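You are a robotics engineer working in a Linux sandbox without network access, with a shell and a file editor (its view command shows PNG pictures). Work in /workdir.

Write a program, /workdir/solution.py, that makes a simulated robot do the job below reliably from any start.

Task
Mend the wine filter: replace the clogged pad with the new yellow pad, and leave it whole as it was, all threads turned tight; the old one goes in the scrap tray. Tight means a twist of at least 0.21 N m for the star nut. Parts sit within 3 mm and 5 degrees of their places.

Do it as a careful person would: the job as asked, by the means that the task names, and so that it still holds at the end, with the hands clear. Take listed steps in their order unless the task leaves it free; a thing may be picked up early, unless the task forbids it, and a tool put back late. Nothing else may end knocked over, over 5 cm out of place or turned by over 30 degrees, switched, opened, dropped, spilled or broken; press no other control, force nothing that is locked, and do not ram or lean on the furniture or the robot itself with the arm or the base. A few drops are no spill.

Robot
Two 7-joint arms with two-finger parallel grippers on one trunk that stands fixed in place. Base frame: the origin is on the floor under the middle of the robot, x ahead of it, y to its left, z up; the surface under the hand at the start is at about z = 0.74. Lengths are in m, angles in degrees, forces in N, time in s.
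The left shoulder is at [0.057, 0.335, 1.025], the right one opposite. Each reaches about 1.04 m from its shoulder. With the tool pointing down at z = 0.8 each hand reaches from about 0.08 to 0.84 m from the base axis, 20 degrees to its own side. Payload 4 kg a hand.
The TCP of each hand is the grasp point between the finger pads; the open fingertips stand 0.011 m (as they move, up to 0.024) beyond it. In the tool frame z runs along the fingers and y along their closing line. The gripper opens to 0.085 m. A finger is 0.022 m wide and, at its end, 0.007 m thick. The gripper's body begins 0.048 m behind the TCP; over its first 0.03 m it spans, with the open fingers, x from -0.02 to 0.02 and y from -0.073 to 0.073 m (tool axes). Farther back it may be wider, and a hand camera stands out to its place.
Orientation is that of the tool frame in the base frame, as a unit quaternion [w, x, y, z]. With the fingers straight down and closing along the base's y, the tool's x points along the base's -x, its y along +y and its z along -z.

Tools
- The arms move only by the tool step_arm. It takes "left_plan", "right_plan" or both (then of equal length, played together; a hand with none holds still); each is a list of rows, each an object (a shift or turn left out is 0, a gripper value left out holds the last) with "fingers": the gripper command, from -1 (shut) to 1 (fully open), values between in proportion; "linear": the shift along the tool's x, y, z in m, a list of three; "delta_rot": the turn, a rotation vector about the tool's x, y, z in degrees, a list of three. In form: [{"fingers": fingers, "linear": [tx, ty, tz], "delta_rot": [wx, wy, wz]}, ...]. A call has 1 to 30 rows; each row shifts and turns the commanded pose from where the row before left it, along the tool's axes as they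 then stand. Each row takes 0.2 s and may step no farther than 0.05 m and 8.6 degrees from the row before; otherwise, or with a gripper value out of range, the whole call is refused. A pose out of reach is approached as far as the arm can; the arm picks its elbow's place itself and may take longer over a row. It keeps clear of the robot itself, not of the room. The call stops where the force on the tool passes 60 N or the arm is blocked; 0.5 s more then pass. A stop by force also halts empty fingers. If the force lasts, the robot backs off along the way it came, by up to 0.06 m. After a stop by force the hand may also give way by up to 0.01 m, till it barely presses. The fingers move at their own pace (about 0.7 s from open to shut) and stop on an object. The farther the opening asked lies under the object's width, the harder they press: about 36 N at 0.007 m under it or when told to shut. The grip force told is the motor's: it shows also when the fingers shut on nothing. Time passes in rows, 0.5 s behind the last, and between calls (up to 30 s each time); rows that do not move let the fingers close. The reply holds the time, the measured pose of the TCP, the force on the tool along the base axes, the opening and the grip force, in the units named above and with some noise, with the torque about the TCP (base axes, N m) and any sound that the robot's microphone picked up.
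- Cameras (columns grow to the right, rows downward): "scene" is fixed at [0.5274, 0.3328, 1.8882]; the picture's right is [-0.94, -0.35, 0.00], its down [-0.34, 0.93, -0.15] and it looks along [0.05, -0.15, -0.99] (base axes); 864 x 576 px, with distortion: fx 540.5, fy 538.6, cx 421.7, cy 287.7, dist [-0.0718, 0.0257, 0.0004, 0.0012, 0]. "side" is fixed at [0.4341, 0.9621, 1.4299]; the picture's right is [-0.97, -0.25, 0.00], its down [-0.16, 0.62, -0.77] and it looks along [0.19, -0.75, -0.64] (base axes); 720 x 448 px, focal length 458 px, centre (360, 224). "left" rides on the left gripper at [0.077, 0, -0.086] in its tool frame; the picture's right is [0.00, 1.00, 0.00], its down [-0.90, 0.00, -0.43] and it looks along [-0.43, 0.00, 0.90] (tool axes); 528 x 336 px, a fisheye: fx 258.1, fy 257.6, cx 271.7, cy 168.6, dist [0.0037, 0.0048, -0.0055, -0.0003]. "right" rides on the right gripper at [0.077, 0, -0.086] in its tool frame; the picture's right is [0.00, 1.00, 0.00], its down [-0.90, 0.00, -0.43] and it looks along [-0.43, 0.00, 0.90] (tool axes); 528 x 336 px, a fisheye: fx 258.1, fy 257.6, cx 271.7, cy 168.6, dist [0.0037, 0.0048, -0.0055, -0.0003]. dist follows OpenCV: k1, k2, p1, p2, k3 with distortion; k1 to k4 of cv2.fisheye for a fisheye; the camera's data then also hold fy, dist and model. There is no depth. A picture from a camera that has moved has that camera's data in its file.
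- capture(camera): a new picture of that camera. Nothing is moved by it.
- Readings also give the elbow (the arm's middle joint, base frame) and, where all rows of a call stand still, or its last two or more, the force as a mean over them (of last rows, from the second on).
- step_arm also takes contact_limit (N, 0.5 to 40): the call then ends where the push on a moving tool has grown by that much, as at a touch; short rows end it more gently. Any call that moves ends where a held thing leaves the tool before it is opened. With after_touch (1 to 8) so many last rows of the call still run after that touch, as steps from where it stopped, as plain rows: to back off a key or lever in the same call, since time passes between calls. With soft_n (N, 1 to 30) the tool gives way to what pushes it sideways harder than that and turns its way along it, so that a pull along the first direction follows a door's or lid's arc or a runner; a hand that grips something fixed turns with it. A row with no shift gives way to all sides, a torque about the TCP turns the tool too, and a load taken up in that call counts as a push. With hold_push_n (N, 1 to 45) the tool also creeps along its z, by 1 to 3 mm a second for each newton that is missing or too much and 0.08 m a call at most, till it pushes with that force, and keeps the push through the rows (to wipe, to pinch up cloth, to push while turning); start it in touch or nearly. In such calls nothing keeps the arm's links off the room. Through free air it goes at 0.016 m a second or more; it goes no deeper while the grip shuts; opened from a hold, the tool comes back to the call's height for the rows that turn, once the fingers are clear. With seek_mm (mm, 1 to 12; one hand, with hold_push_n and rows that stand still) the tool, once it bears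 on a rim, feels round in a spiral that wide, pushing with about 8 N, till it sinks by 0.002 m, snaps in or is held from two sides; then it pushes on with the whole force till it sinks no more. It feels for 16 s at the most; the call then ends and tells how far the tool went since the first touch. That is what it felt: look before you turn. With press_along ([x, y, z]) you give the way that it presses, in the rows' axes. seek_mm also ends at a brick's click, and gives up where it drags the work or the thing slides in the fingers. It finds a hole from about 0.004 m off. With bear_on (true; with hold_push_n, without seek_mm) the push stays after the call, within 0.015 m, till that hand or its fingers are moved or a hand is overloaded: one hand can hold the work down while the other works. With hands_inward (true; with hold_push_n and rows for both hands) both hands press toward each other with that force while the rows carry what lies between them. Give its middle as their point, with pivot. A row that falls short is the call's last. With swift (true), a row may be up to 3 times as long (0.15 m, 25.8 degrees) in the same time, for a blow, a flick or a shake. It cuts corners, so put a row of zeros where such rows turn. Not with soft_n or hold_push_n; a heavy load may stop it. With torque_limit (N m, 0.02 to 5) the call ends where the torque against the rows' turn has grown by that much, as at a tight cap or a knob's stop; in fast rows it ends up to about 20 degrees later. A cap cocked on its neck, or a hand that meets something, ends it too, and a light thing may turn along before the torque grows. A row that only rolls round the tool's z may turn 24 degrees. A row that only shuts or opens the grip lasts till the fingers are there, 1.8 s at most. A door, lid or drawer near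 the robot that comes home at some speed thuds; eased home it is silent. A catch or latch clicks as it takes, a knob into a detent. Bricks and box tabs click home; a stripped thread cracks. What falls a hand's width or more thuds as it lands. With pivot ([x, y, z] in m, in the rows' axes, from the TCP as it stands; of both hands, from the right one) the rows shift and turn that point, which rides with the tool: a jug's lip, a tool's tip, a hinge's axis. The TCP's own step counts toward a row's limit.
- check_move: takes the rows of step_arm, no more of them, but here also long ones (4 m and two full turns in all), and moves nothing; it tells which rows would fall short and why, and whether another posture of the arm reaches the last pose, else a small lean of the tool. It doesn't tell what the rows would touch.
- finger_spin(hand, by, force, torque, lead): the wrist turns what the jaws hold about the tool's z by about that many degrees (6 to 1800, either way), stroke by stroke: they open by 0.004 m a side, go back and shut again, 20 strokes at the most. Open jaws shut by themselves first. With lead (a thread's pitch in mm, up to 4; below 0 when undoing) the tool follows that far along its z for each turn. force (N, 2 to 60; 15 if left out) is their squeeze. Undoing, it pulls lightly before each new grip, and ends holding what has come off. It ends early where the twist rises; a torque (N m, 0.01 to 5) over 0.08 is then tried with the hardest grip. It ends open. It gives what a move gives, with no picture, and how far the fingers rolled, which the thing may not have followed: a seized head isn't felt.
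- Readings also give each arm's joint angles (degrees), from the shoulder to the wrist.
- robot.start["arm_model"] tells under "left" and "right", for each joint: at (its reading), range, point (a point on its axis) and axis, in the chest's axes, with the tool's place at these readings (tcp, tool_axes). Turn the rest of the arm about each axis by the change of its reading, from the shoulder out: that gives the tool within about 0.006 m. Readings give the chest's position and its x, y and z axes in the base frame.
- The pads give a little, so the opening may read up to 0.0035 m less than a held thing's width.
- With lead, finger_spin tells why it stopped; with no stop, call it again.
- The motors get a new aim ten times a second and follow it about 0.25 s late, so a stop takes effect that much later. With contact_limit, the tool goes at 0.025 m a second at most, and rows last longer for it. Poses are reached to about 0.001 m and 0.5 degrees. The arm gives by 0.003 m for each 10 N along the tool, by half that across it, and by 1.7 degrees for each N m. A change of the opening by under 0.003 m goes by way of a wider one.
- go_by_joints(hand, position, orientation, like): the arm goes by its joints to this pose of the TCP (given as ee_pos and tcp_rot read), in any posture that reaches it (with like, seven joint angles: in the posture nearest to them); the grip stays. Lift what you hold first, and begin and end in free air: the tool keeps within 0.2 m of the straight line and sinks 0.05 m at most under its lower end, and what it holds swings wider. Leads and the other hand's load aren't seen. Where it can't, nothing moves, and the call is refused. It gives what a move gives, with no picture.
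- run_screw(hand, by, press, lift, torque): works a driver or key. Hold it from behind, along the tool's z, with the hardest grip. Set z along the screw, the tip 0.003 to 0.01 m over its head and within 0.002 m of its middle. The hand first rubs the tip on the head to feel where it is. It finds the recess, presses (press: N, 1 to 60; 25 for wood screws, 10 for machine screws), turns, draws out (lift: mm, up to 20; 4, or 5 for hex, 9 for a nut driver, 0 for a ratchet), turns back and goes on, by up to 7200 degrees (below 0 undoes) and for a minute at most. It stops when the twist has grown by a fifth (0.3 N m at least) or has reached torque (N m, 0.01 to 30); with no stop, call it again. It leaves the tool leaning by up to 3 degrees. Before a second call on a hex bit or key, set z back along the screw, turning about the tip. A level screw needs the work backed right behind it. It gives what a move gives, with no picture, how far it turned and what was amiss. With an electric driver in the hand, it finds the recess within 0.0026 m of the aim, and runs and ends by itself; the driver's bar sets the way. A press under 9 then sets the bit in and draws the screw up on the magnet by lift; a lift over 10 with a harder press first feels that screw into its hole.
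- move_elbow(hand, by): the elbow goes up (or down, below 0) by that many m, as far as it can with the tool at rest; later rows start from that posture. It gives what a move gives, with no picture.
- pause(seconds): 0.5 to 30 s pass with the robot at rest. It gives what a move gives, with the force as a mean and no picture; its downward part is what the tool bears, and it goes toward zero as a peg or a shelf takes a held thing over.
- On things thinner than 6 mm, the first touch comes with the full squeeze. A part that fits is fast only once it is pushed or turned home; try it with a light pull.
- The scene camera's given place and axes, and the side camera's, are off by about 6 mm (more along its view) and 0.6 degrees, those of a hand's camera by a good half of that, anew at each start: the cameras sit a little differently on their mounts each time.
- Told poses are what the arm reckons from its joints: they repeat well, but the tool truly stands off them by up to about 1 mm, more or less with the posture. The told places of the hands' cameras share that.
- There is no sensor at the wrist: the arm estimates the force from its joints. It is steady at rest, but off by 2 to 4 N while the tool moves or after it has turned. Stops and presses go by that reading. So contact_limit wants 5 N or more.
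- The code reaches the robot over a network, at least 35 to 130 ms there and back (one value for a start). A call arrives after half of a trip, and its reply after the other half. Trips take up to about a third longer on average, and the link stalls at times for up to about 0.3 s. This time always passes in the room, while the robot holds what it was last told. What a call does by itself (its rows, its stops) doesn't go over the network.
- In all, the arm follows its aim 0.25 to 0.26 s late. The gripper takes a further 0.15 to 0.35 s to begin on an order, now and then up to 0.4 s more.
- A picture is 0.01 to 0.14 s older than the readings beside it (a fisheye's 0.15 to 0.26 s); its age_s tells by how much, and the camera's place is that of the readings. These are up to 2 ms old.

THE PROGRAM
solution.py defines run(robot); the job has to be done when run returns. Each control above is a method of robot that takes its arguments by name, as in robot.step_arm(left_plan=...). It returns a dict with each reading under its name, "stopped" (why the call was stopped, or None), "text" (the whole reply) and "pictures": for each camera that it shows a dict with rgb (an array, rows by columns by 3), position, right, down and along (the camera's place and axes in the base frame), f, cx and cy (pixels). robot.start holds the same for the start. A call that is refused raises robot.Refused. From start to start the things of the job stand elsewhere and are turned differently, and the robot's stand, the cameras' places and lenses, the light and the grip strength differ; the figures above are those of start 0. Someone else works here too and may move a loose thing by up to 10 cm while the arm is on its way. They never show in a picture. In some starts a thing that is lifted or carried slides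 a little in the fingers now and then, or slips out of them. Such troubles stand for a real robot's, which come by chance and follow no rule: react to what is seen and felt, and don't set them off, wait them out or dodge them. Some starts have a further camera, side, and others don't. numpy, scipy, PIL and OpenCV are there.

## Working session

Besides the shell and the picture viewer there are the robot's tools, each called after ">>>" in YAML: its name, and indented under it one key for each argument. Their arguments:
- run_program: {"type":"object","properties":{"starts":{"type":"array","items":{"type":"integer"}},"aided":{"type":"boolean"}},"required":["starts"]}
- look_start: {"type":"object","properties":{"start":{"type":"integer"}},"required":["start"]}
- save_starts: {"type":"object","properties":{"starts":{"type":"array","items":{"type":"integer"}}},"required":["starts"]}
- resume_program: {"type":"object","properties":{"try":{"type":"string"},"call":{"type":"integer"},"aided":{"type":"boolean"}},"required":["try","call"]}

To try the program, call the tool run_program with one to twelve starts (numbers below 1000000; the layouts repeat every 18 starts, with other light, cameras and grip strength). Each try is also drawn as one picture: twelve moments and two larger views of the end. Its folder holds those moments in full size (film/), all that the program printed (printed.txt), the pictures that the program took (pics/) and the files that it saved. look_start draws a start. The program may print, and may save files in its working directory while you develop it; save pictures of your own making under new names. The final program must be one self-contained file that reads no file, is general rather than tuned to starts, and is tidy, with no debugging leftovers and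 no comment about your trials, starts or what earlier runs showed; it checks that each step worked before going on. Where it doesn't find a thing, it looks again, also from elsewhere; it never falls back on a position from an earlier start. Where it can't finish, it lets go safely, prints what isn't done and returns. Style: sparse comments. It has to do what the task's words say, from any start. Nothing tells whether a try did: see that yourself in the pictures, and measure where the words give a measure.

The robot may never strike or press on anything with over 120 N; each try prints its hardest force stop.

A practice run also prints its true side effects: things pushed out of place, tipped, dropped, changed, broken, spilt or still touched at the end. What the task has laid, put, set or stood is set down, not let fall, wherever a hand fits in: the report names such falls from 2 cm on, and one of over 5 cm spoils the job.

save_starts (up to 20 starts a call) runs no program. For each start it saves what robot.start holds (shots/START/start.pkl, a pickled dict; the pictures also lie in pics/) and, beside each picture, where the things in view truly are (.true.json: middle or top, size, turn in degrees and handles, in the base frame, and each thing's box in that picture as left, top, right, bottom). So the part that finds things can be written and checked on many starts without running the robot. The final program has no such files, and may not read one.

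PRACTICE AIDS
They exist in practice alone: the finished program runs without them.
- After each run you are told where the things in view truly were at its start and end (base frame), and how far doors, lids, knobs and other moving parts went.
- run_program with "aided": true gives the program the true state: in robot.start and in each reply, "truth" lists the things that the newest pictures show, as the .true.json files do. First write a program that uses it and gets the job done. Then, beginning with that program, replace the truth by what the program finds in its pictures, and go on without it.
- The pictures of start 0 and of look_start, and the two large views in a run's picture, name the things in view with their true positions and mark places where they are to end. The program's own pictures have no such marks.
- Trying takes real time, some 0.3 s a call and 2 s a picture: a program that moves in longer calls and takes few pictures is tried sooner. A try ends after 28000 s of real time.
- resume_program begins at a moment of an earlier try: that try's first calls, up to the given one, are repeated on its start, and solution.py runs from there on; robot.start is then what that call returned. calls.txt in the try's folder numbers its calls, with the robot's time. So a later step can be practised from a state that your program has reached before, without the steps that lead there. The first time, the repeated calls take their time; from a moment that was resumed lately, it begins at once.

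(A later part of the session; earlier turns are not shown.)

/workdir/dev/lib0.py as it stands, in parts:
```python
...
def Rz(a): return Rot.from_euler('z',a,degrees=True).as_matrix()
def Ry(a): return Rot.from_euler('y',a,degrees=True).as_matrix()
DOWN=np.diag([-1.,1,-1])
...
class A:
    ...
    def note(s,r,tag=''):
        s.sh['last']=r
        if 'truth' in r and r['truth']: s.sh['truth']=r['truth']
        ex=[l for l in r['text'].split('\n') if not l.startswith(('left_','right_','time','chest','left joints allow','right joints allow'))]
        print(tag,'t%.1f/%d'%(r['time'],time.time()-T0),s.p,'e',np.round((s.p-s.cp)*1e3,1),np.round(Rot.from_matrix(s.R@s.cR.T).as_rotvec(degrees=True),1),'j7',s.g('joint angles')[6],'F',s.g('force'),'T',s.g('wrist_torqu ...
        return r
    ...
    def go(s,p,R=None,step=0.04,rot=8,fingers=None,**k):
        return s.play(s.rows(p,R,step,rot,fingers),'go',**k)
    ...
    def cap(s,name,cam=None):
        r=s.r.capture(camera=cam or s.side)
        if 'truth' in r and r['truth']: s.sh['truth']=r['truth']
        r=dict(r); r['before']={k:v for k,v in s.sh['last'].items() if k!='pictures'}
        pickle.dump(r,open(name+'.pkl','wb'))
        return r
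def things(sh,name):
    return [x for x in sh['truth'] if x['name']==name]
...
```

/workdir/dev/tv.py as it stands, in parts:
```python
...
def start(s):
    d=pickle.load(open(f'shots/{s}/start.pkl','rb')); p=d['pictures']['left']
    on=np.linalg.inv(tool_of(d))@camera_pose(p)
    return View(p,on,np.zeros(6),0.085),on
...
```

View /workdir/pics/m.png

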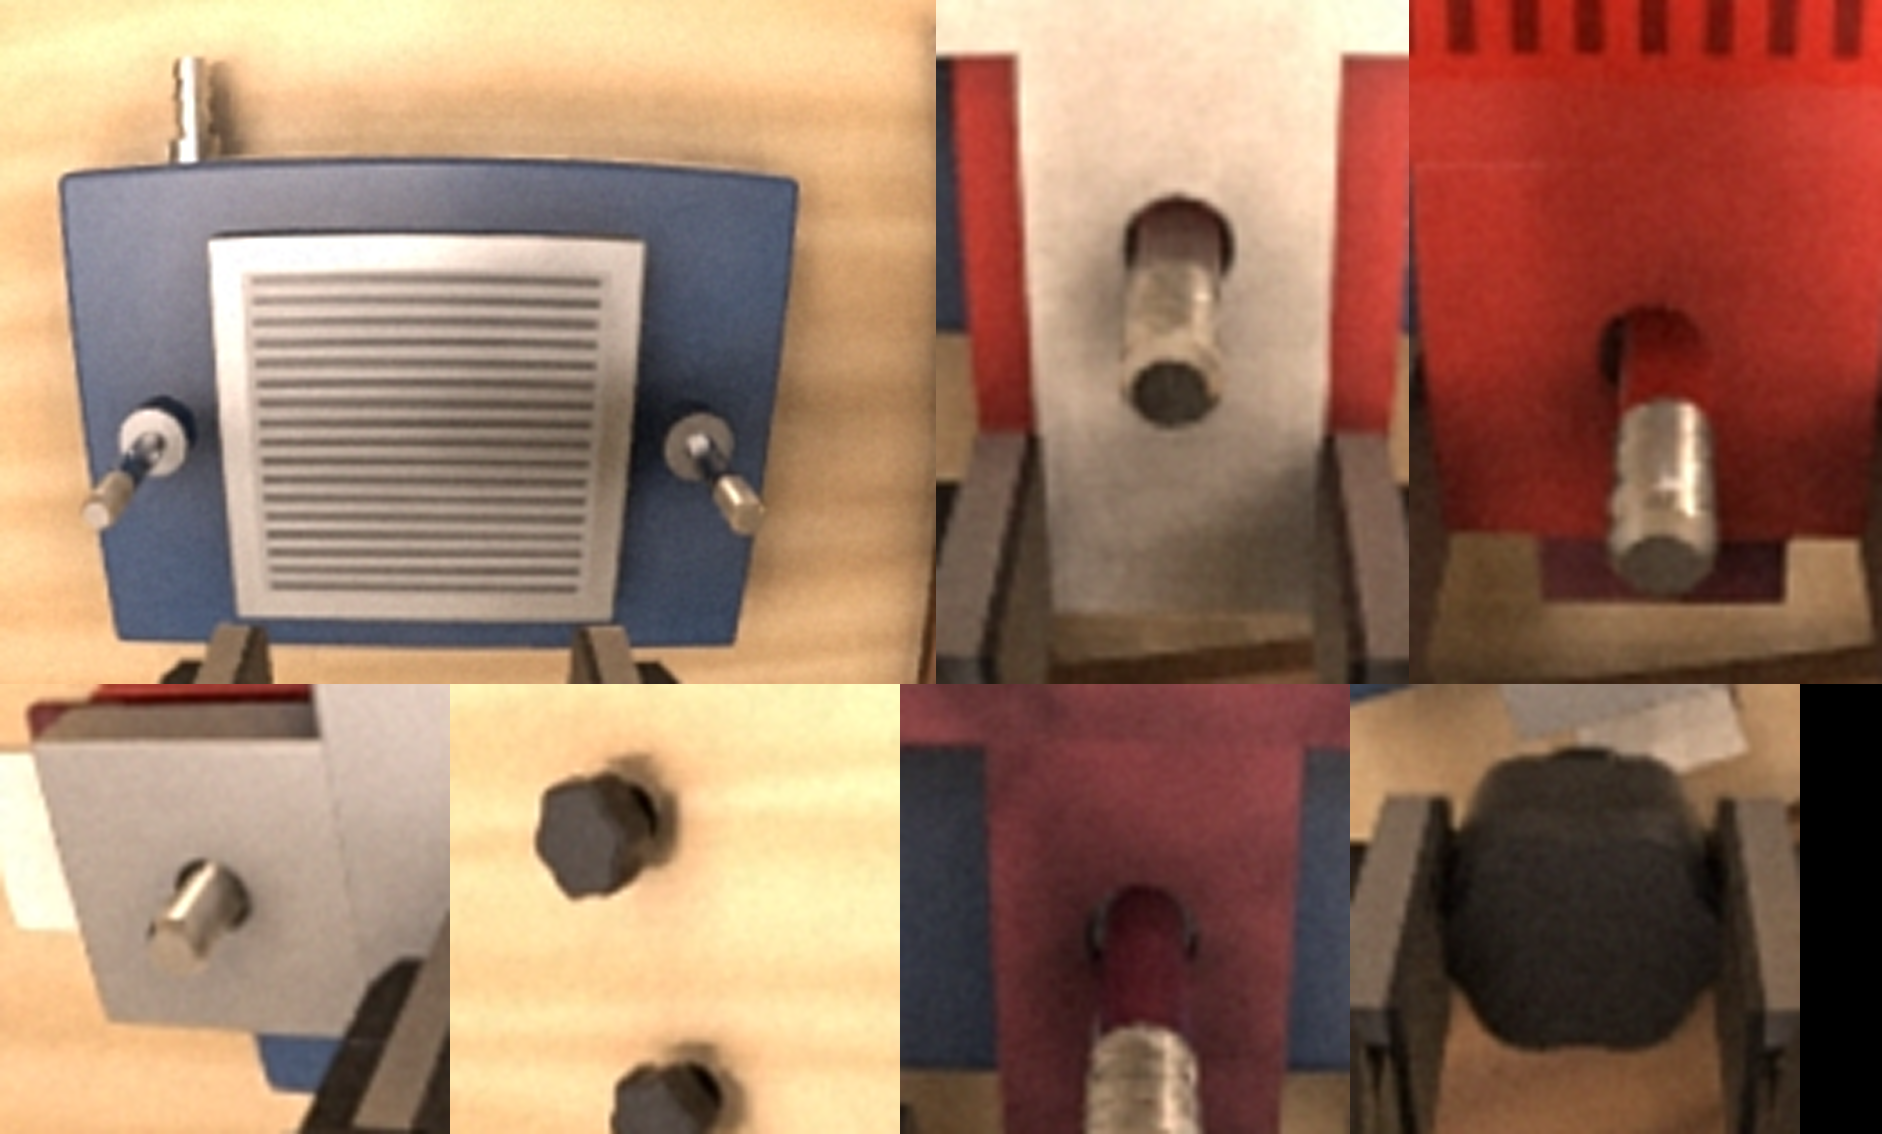

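```bash
cd /workdir; python3 dev/t1.py
```

```text
0  | filter [14.  2.] 2.4 0.46/0.8 0.28/0.9 0.21/1.0 | yellow [ 0. -1.] 0.6 1.00/1.0 0.35/1.0 0.36/1.0 | scrap  [4. 3.] 0.2 1.00/1.0 0.35/1.0 0.52/0.7 | pad bo [75.  4.] 0.6 0.98/0.8 0.56/0.8 0.40/0.9 2.0s
1  | filter [ 6. -4.] 1.7 0.55/0.8 0.21/1.0 0.27/0.8 | yellow [-3. -3.] 0.5 1.00/1.0 0.33/1.0 0.32/1.0 | scrap  [-2. -4.] 0.0 0.98/1.0 0.36/1.0 0.54/1.0 | pad bo [ 70. -15.] 0.4 0.97/0.9 0.54/0.8 0.44/0.9 2.1s
2  | filter [-0. -1.] 0.8 0.66/1.0 0.24/1.0 0.22/1.0 | yellow [-4. -7.] 0.6 0.97/1.0 0.39/1.0 0.34/1.0 | scrap  [-1. -0.] 0.1 1.00/1.0 0.48/0.8 0.36/1.0 | pad bo [71. -6.] 0.2 0.95/0.8 0.40/0.8 0.25/0.9 2.0s
3  | filter [10.  5.] 1.9 0.49/0.9 0.21/1.0 0.27/0.8 | yellow [0. 1.] 0.0 1.00/1.0 0.33/1.0 0.35/1.0 | scrap  [67. 51.] 89.3 0.33/1.0 0.55/0.7 0.16/1.0 | pad bo [ 74. -10.] -0.1 0.89/0.8 0.59/0.8 0.42/0.9 2.0s
4  | filter [14. -7.] 1.0 0.54/0.8 0.24/1.0 0.22/0.7 | yellow [ 3. -0.] -0.7 1.00/1.0 0.35/1.0 0.35/1.0 | scrap  [ -3. -21.] -0.4 1.00/0.7 0.74/0.8 0.44/1.0 | pad bo [77. 12.] -0.6 0.99/0.9 0.56/0.8 0.46/0.9 1.8s
5  | filter [ 2. -3.] -1.6 0.40/0.9 0.25/1.0 0.21/1.0 | yellow [-4. -3.] 0.1 0.99/0.9 0.34/1.0 0.20/0.9 | scrap  [-4.  3.] 0.3 0.78/1.0 0.33/0.8 0.29/0.8 | pad bo [70.  0.] 0.1 0.97/0.8 0.63/0.6 0.36/0.9 1.8s
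6  | filter [2. 6.] 1.0 0.51/0.8 0.25/1.0 0.17/0.8 | yellow [-2.  3.] 0.8 1.00/1.0 0.32/1.0 0.35/1.0 | scrap  [2. 5.] 1.0 0.91/1.0 0.36/1.0 0.34/1.0 | pad bo [71. 15.] 0.8 0.99/0.9 0.60/0.8 0.44/0.9 1.8s
7  | filter [ 1. -3.] 1.0 0.40/1.0 0.20/1.0 0.20/1.0 | yellow [-3. -4.] 0.6 1.00/1.0 0.42/1.0 0.32/1.0 | scrap  [ 2. -5.] 0.5 1.00/1.0 0.52/0.7 0.34/1.0 | pad bo [ 71. -15.] 0.6 0.96/0.8 0.63/0.8 0.42/0.9 2.0s
8  | filter [5. 1.] 2.6 0.42/0.8 0.24/1.0 0.21/0.8 | yellow [ 1. -1.] -0.8 1.00/1.0 0.32/1.0 0.33/1.0 | scrap  [-2.  2.] -0.5 0.99/1.0 0.38/1.0 0.48/1.0 | pad bo [75.  2.] -0.8 1.00/0.9 0.56/0.8 0.44/0.9 1.7s
9  | filter [ 15. -12.] 1.2 0.56/0.7 0.28/1.0 0.37/0.7 | yellow [ 2. -7.] -0.2 1.00/1.0 0.44/1.0 0.24/1.0 | scrap  [  2. -11.] -0.2 1.00/1.0 0.58/1.0 0.36/1.0 | pad bo [76. -3.] -0.2 1.00/0.8 0.51/0.8 0.44/0.9 1.9s
10  | filter [11.  0.] 2.5 0.45/0.8 0.30/0.9 0.18/1.0 | yellow [-4. -1.] -0.2 1.00/1.0 0.32/1.0 0.34/1.0 | scrap  [-0. -2.] 0.7 0.84/1.0 0.38/1.0 0.55/1.0 | pad bo [ 68. -17.] -0.2 0.97/0.8 0.52/0.8 0.45/0.9 1.6s
11  | filter [13. -8.] 1.4 0.56/0.7 0.26/1.0 0.31/0.8 | yellow [-1. -2.] 0.4 1.00/1.0 0.35/1.0 0.36/1.0 | scrap  [ 1. 19.] 0.1 0.81/1.0 0.37/1.0 0.33/1.0 | pad bo [74. -3.] 0.5 0.98/0.9 0.45/0.9 0.55/0.8 1.6s
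12  | filter [ 3. -5.] 0.9 0.51/1.0 0.26/1.0 0.23/1.0 | yellow [-1. -4.] 0.6 1.00/0.8 0.20/1.0 0.17/0.7 | scrap  [ 5. -9.] 0.0 1.00/0.8 0.64/0.9 0.40/1.0 | pad bo [73. -5.] 0.6 0.97/0.8 0.45/0.8 0.67/0.6 1.4s
13  | filter [ 5. -1.] 0.1 0.41/1.0 0.22/1.0 0.21/1.0 | yellow [-1.  1.] -0.6 0.99/1.0 0.34/1.0 0.37/1.0 | scrap  [-6. -4.] -0.0 0.88/1.0 0.80/1.0 0.29/1.0 | pad bo [73.  3.] -0.7 0.93/0.8 0.56/0.8 0.39/0.9 1.3s
14  | filter [ 4. -0.] 0.6 0.49/0.9 0.19/1.0 0.16/0.9 | yellow [-3. -4.] 0.7 0.98/1.0 0.32/1.0 0.32/1.0 | scrap  [2. 1.] 0.2 0.84/1.0 0.37/1.0 0.53/0.7 | pad bo [72.  5.] 0.7 0.78/0.8 0.43/0.8 0.23/0.9 1.8s
15  | filter [4. 2.] 0.2 0.47/0.9 0.26/1.0 0.23/0.9 | yellow [-2.  3.] -0.4 1.00/1.0 0.36/1.0 0.36/1.0 | scrap  [-7.  5.] -0.3 1.00/1.0 0.36/1.0 0.37/1.0 | pad bo [72.  8.] -0.2 1.00/0.8 0.41/0.9 0.60/0.8 1.6s
16  | filter [-3. -2.] -0.2 0.52/1.0 0.16/1.0 0.28/1.0 | yellow [-3. -7.] -0.5 1.00/1.0 0.39/1.0 0.36/1.0 | scrap  [-9.  6.] -0.4 0.84/1.0 0.35/1.0 0.47/0.8 | pad bo [72. -4.] -0.4 0.77/0.8 0.50/0.8 0.19/0.9 1.8s
17  | filter [ 7. -5.] -0.2 0.44/1.0 0.21/1.0 0.23/1.0 | yellow [ 2. -3.] 0.4 1.00/1.0 0.34/1.0 0.35/1.0 | scrap  [ 3. -4.] 0.5 0.85/0.9 0.78/1.0 0.44/0.8 | pad bo [ 75. -12.] 0.3 0.97/0.8 0.41/0.9 0.54/0.8 1.6s
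[[-0.   -0.9  -0.43  0.08]
 [ 1.   -0.    0.    0.  ]
 [-0.   -0.43  0.9  -0.09]
 [ 0.    0.    0.    1.  ]]
(612.9 182.4 734.8 | yaw 83.34 rx 0.24 ry -0.15) n90 sh0.58 vis1.00
(612.7 187.2 732.6 | yaw 83.38 rx 0.16 ry 0.85) n130 sh0.84 vis1.00
(608.6 189.0 733.4 | yaw 83.52 rx -0.24 ry -0.10) n93 sh0.60 vis1.00
(613.7 185.5 734.7 | yaw 83.38 rx -0.17 ry 0.15) n111 sh0.91 vis0.79
16 [-0.66 -2.02 -5.55] [-0.5   0.52  0.47] (610.3 185.1 740.0 | yaw 83.16 rx 0.00 ry -0.00) 0.269717042595825
   (611.4 185.1 740.0 | yaw 83.01 rx -0.00 ry -0.00) n89 sh0.58 vis1.00 (609.3 184.7 796.0 | yaw 83.08 rx 0.00 ry 0.00) n94 sh0.77 vis1.00 
       (600.1 116.4 808.0 | yaw 108.40 rx 0.00 ry -0.00) n37 sh0.77 vis1.00 (617.5 252.6 808.0 | yaw 66.53 rx 0.00 ry 0.00) n29 sh0.60 vis1.00
   (610.0 183.6 740.0 | yaw 83.14 rx 0.00 ry -0.00) n133 sh0.86 vis1.00 (610.5 182.3 796.0 | yaw 83.19 rx 0.00 ry -0.00) n96 sh0.79 vis1.00 
       (601.7 114.6 808.0 | yaw 82.96 rx 0.00 ry -0.00) n18 sh0.38 vis1.00 (618.9 250.6 808.0 | yaw 63.42 rx -0.00 ry 0.00) n34 sh0.71 vis1.00
   (610.3 186.1 740.0 | yaw 83.20 rx 0.00 ry 0.00) n93 sh0.60 vis1.00 (612.5 185.6 796.0 | yaw 83.12 rx -0.00 ry -0.00) n71 sh0.58 vis1.00 
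       (603.9 118.4 808.0 | yaw 56.07 rx -0.00 ry -0.00) n46 sh0.96 vis1.00 (621.0 254.5 808.0 | yaw 108.62 rx -0.00 ry -0.00) n38 sh0.79 vis1.00
   (610.3 184.6 740.0 | yaw 83.18 rx -0.00 ry 0.00) n111 sh0.91 vis0.79 (610.6 184.3 796.0 | yaw 83.15 rx -0.00 ry 0.00) n103 sh0.94 vis0.89 
       (603.9 116.4 808.0 | yaw 90.98 rx 0.00 ry -0.00) n6 sh0.19 vis0.67 (620.0 254.3 808.0 | yaw 85.30 rx 0.00 ry 0.00) n25 sh0.52 vis1.00
(720.4 192.8 736.6 | yaw 84.33 rx 0.17 ry 0.08) n90 sh0.58 vis1.00
(712.1 197.2 737.8 | yaw 85.11 rx -0.06 ry -0.06) n132 sh0.86 vis1.00
(707.5 195.0 736.7 | yaw 84.92 rx -0.24 ry -0.18) n90 sh0.58 vis1.00
(711.8 196.6 736.2 | yaw 83.77 rx -0.07 ry 0.01) n117 sh0.91 vis0.84
0 [-1.84 -4.86 -3.42] [-0.05 -0.06 -0.09] (713.6 191.1 740.0 | yaw 84.81 rx 0.00 ry -0.00) 0.3880766672171211
   (713.9 191.3 740.0 | yaw 84.40 rx -0.00 ry 0.00) n87 sh0.56 vis1.00 (711.5 190.8 796.0 | yaw 84.81 rx 0.00 ry -0.00) n77 sh0.63 vis1.00 
       (704.6 123.7 808.0 | yaw 110.64 rx 0.00 ry -0.00) n38 sh0.79 vis1.00 (717.3 259.0 808.0 | yaw 77.00 rx 0.00 ry 0.00) n21 sh0.44 vis1.00
   (713.7 191.0 740.0 | yaw 85.18 rx -0.00 ry -0.00) n133 sh0.86 vis1.00 (713.1 189.8 796.0 | yaw 85.15 rx -0.00 ry 0.00) n91 sh0.75 vis1.00 
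       (707.6 122.6 808.0 | yaw 79.31 rx 0.00 ry -0.00) n22 sh0.46 vis1.00 (720.4 258.0 808.0 | yaw 75.90 rx 0.00 ry 0.00) n26 sh0.54 vis1.00
   (713.8 196.7 740.0 | yaw 84.95 rx -0.00 ry -0.00) n84 sh0.55 vis1.00 (716.1 195.2 796.0 | yaw 85.14 rx -0.00 ry -0.00) n75 sh0.61 vis1.00 
       (709.6 127.7 808.0 | yaw 56.63 rx 0.00 ry 0.00) n37 sh0.77 vis1.00 (721.8 264.3 808.0 | yaw 112.71 rx -0.00 ry -0.00) n40 sh0.83 vis1.00
   (713.5 190.2 740.0 | yaw 83.82 rx -0.00 ry -0.00) n110 sh0.90 vis0.79 (713.3 190.2 796.0 | yaw 83.76 rx 0.00 ry 0.00) n104 sh0.94 vis0.91 
       (705.6 121.5 808.0 | yaw 59.22 rx -0.00 ry -0.00) n16 sh0.44 vis0.75 (720.6 258.2 808.0 | yaw 94.47 rx -0.00 ry 0.00) n21 sh0.44 vis1.00
```

View /workdir/pics/m.png

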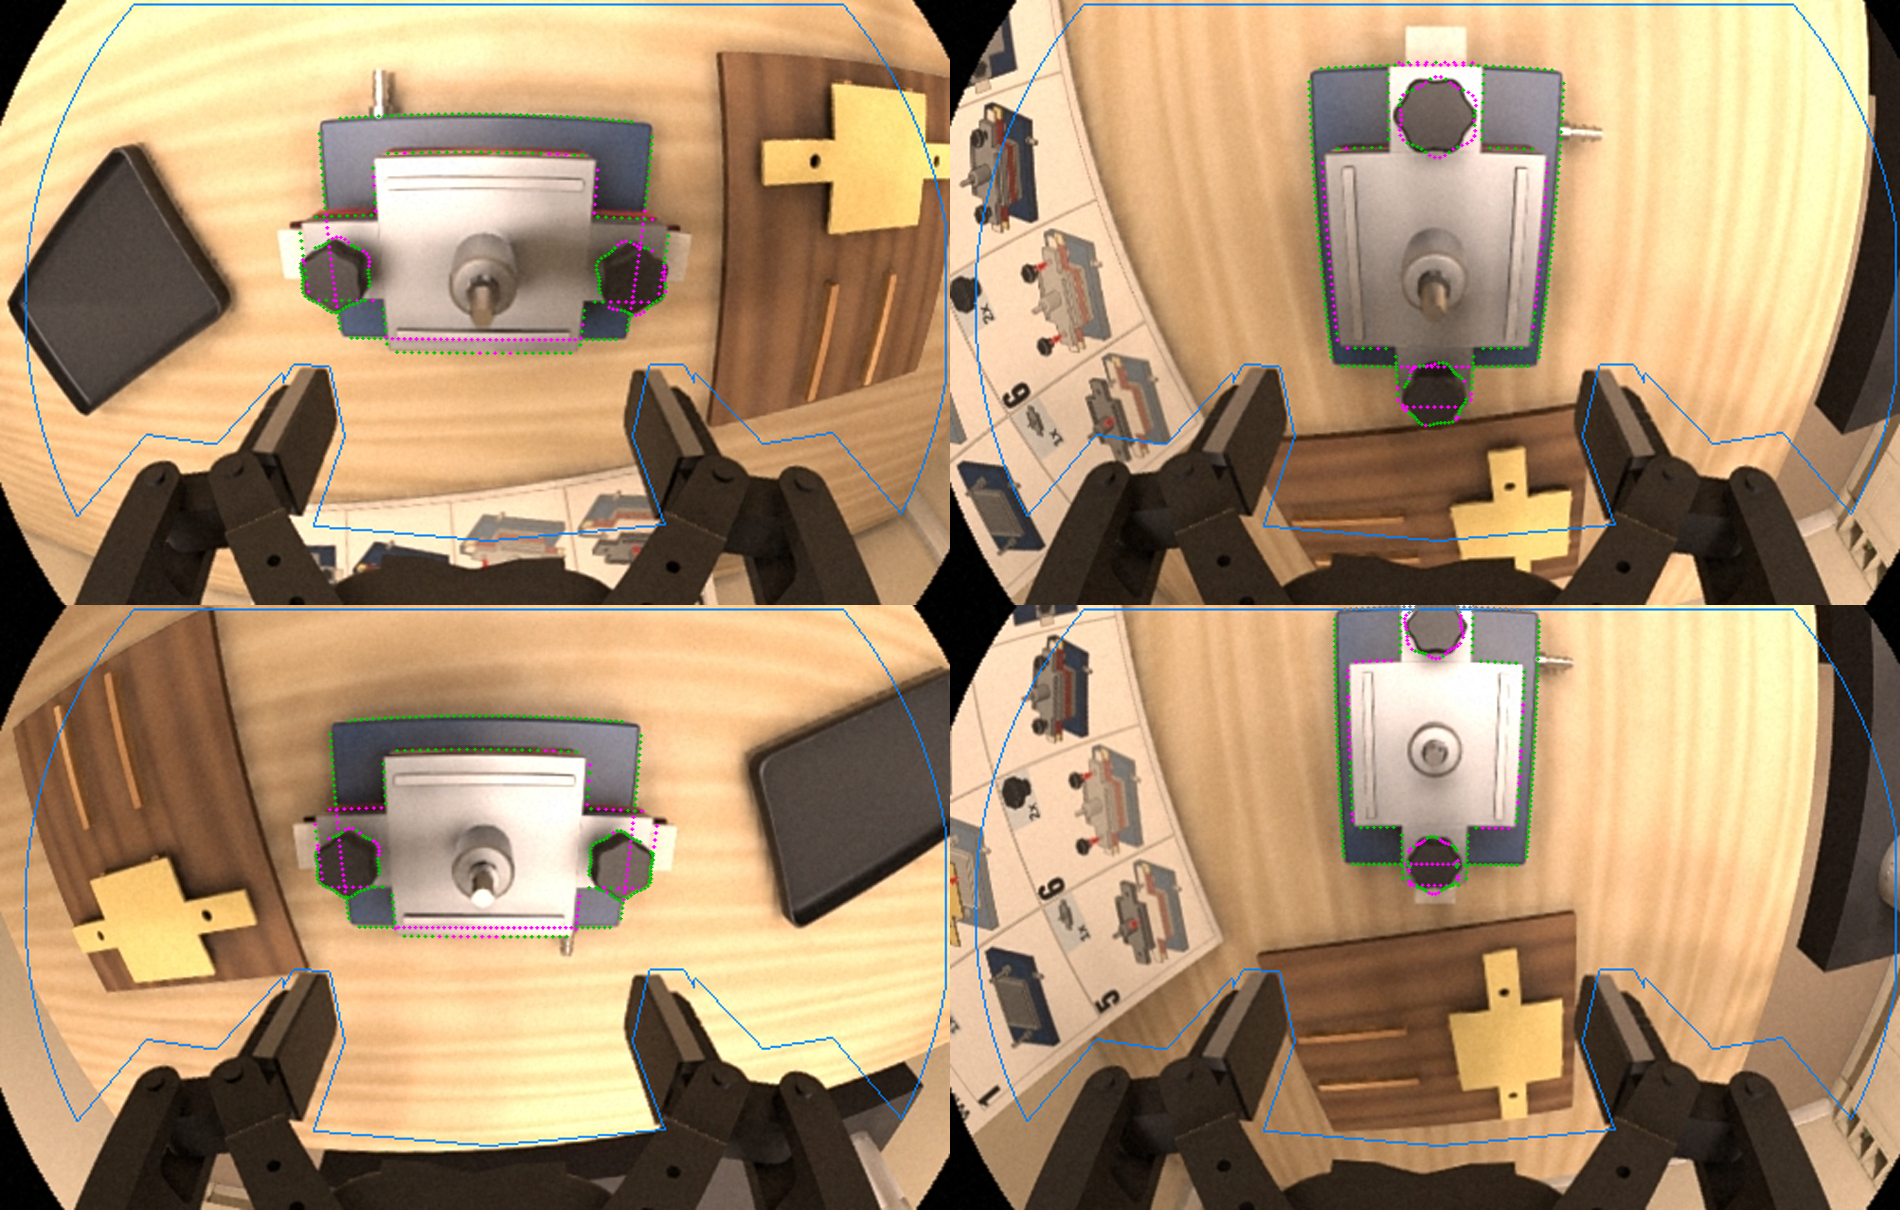

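```bash
cd /workdir; head -6 runs/006_start0/printed.txt | cut -c1-200; cat dev/lib0.py > solution.py; cat >> solution.py <<'E'
def run(robot):
    sh={'last':robot.start,'truth':robot.start['truth']}
    Rr=A(robot,'right',sh); Rr.go([0.36,-0.52,1.08],Rz(0)@DOWN)
    L=A(robot,'left',sh)
    h=things(sh,'filter head')[0]; c=np.array(h['centre']); yaw=h['yaw']+90
    L.go([0.52,0.15,1.05],Rz(0)@DOWN@Ry(-12)); L.note(robot.pause(seconds=0.5),'p'); L.cap('s0')
    for j,(a,z,dx,dy) in enumerate([(0,0.93,0.03,0),(90,0.93,0.03,0),(180,0.93,0.03,0),(180,0.97,0.06,-0.03),(90,0.9,0.06,0.03),(0,0.9,0.06,0.0),(0,1.0,0.0,0.0)]):
        Rv=Rz(yaw+a)@DOWN
        L.go(np.r_[c[:2],z]-Rv[:,0]*dx+Rv[:,1]*dy,Rv)
        if j<3: L.cap('u%d'%j)
        L.note(robot.pause(seconds=0.5),'p'); L.cap('v%d'%j)
        if j<3: L.note(robot.pause(seconds=1.5),'p'); L.cap('w%d'%j)
E
```

```text
go t3.6/4 [ 0.3592 -0.5215  1.0799] e [-0.8 -1.5 -0.1] [ 0.2 -0.2  0. ] j7 175.6 F [1.1, 0.9, 0.7] T [-0.21, 0.39, -0.12] w 0.0851 0.0  
go t5.9/6 [0.713  0.1931 0.9295] e [ 0.   0.1 -0.5] [0.2 0.2 0.2] j7 163.7 F [-0.6, -0.8, 0.7] T [0.0, -0.16, 0.04] w 0.0851 0.1  
go t8.9/11 [0.7129 0.1931 0.9301] e [-0.1  0.1  0.1] [0.  0.2 0.2] j7 77.8 F [0.9, -2.3, 1.0] T [0.13, -0.24, -0.22] w 0.0851 0.0  
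go t11.9/16 [0.7124 0.1937 0.9498] e [-0.6  0.7 -0.2] [-0.1  0.   0.3] j7 -7.8 F [2.2, -2.7, 0.0] T [0.24, -0.37, -0.39] w 0.0851 0.0  
go t14.9/21 [0.7185 0.2425 0.9995] e [ 0.3 -0.2 -0.5] [-0.1 -0.2 -0.2] j7 85.1 F [0.8, -3.1, -0.6] T [0.21, -0.3, -0.22] w 0.0851 0.0  
go t17.1/24 [0.7188 0.263  0.9112] e [-0.2  0.   1.2] [0.  0.  0.1] j7 140.7 F [-0.7, -1.2, -2.2] T [0.04, -0.19, 0.02] w 0.0471 0.0  
```

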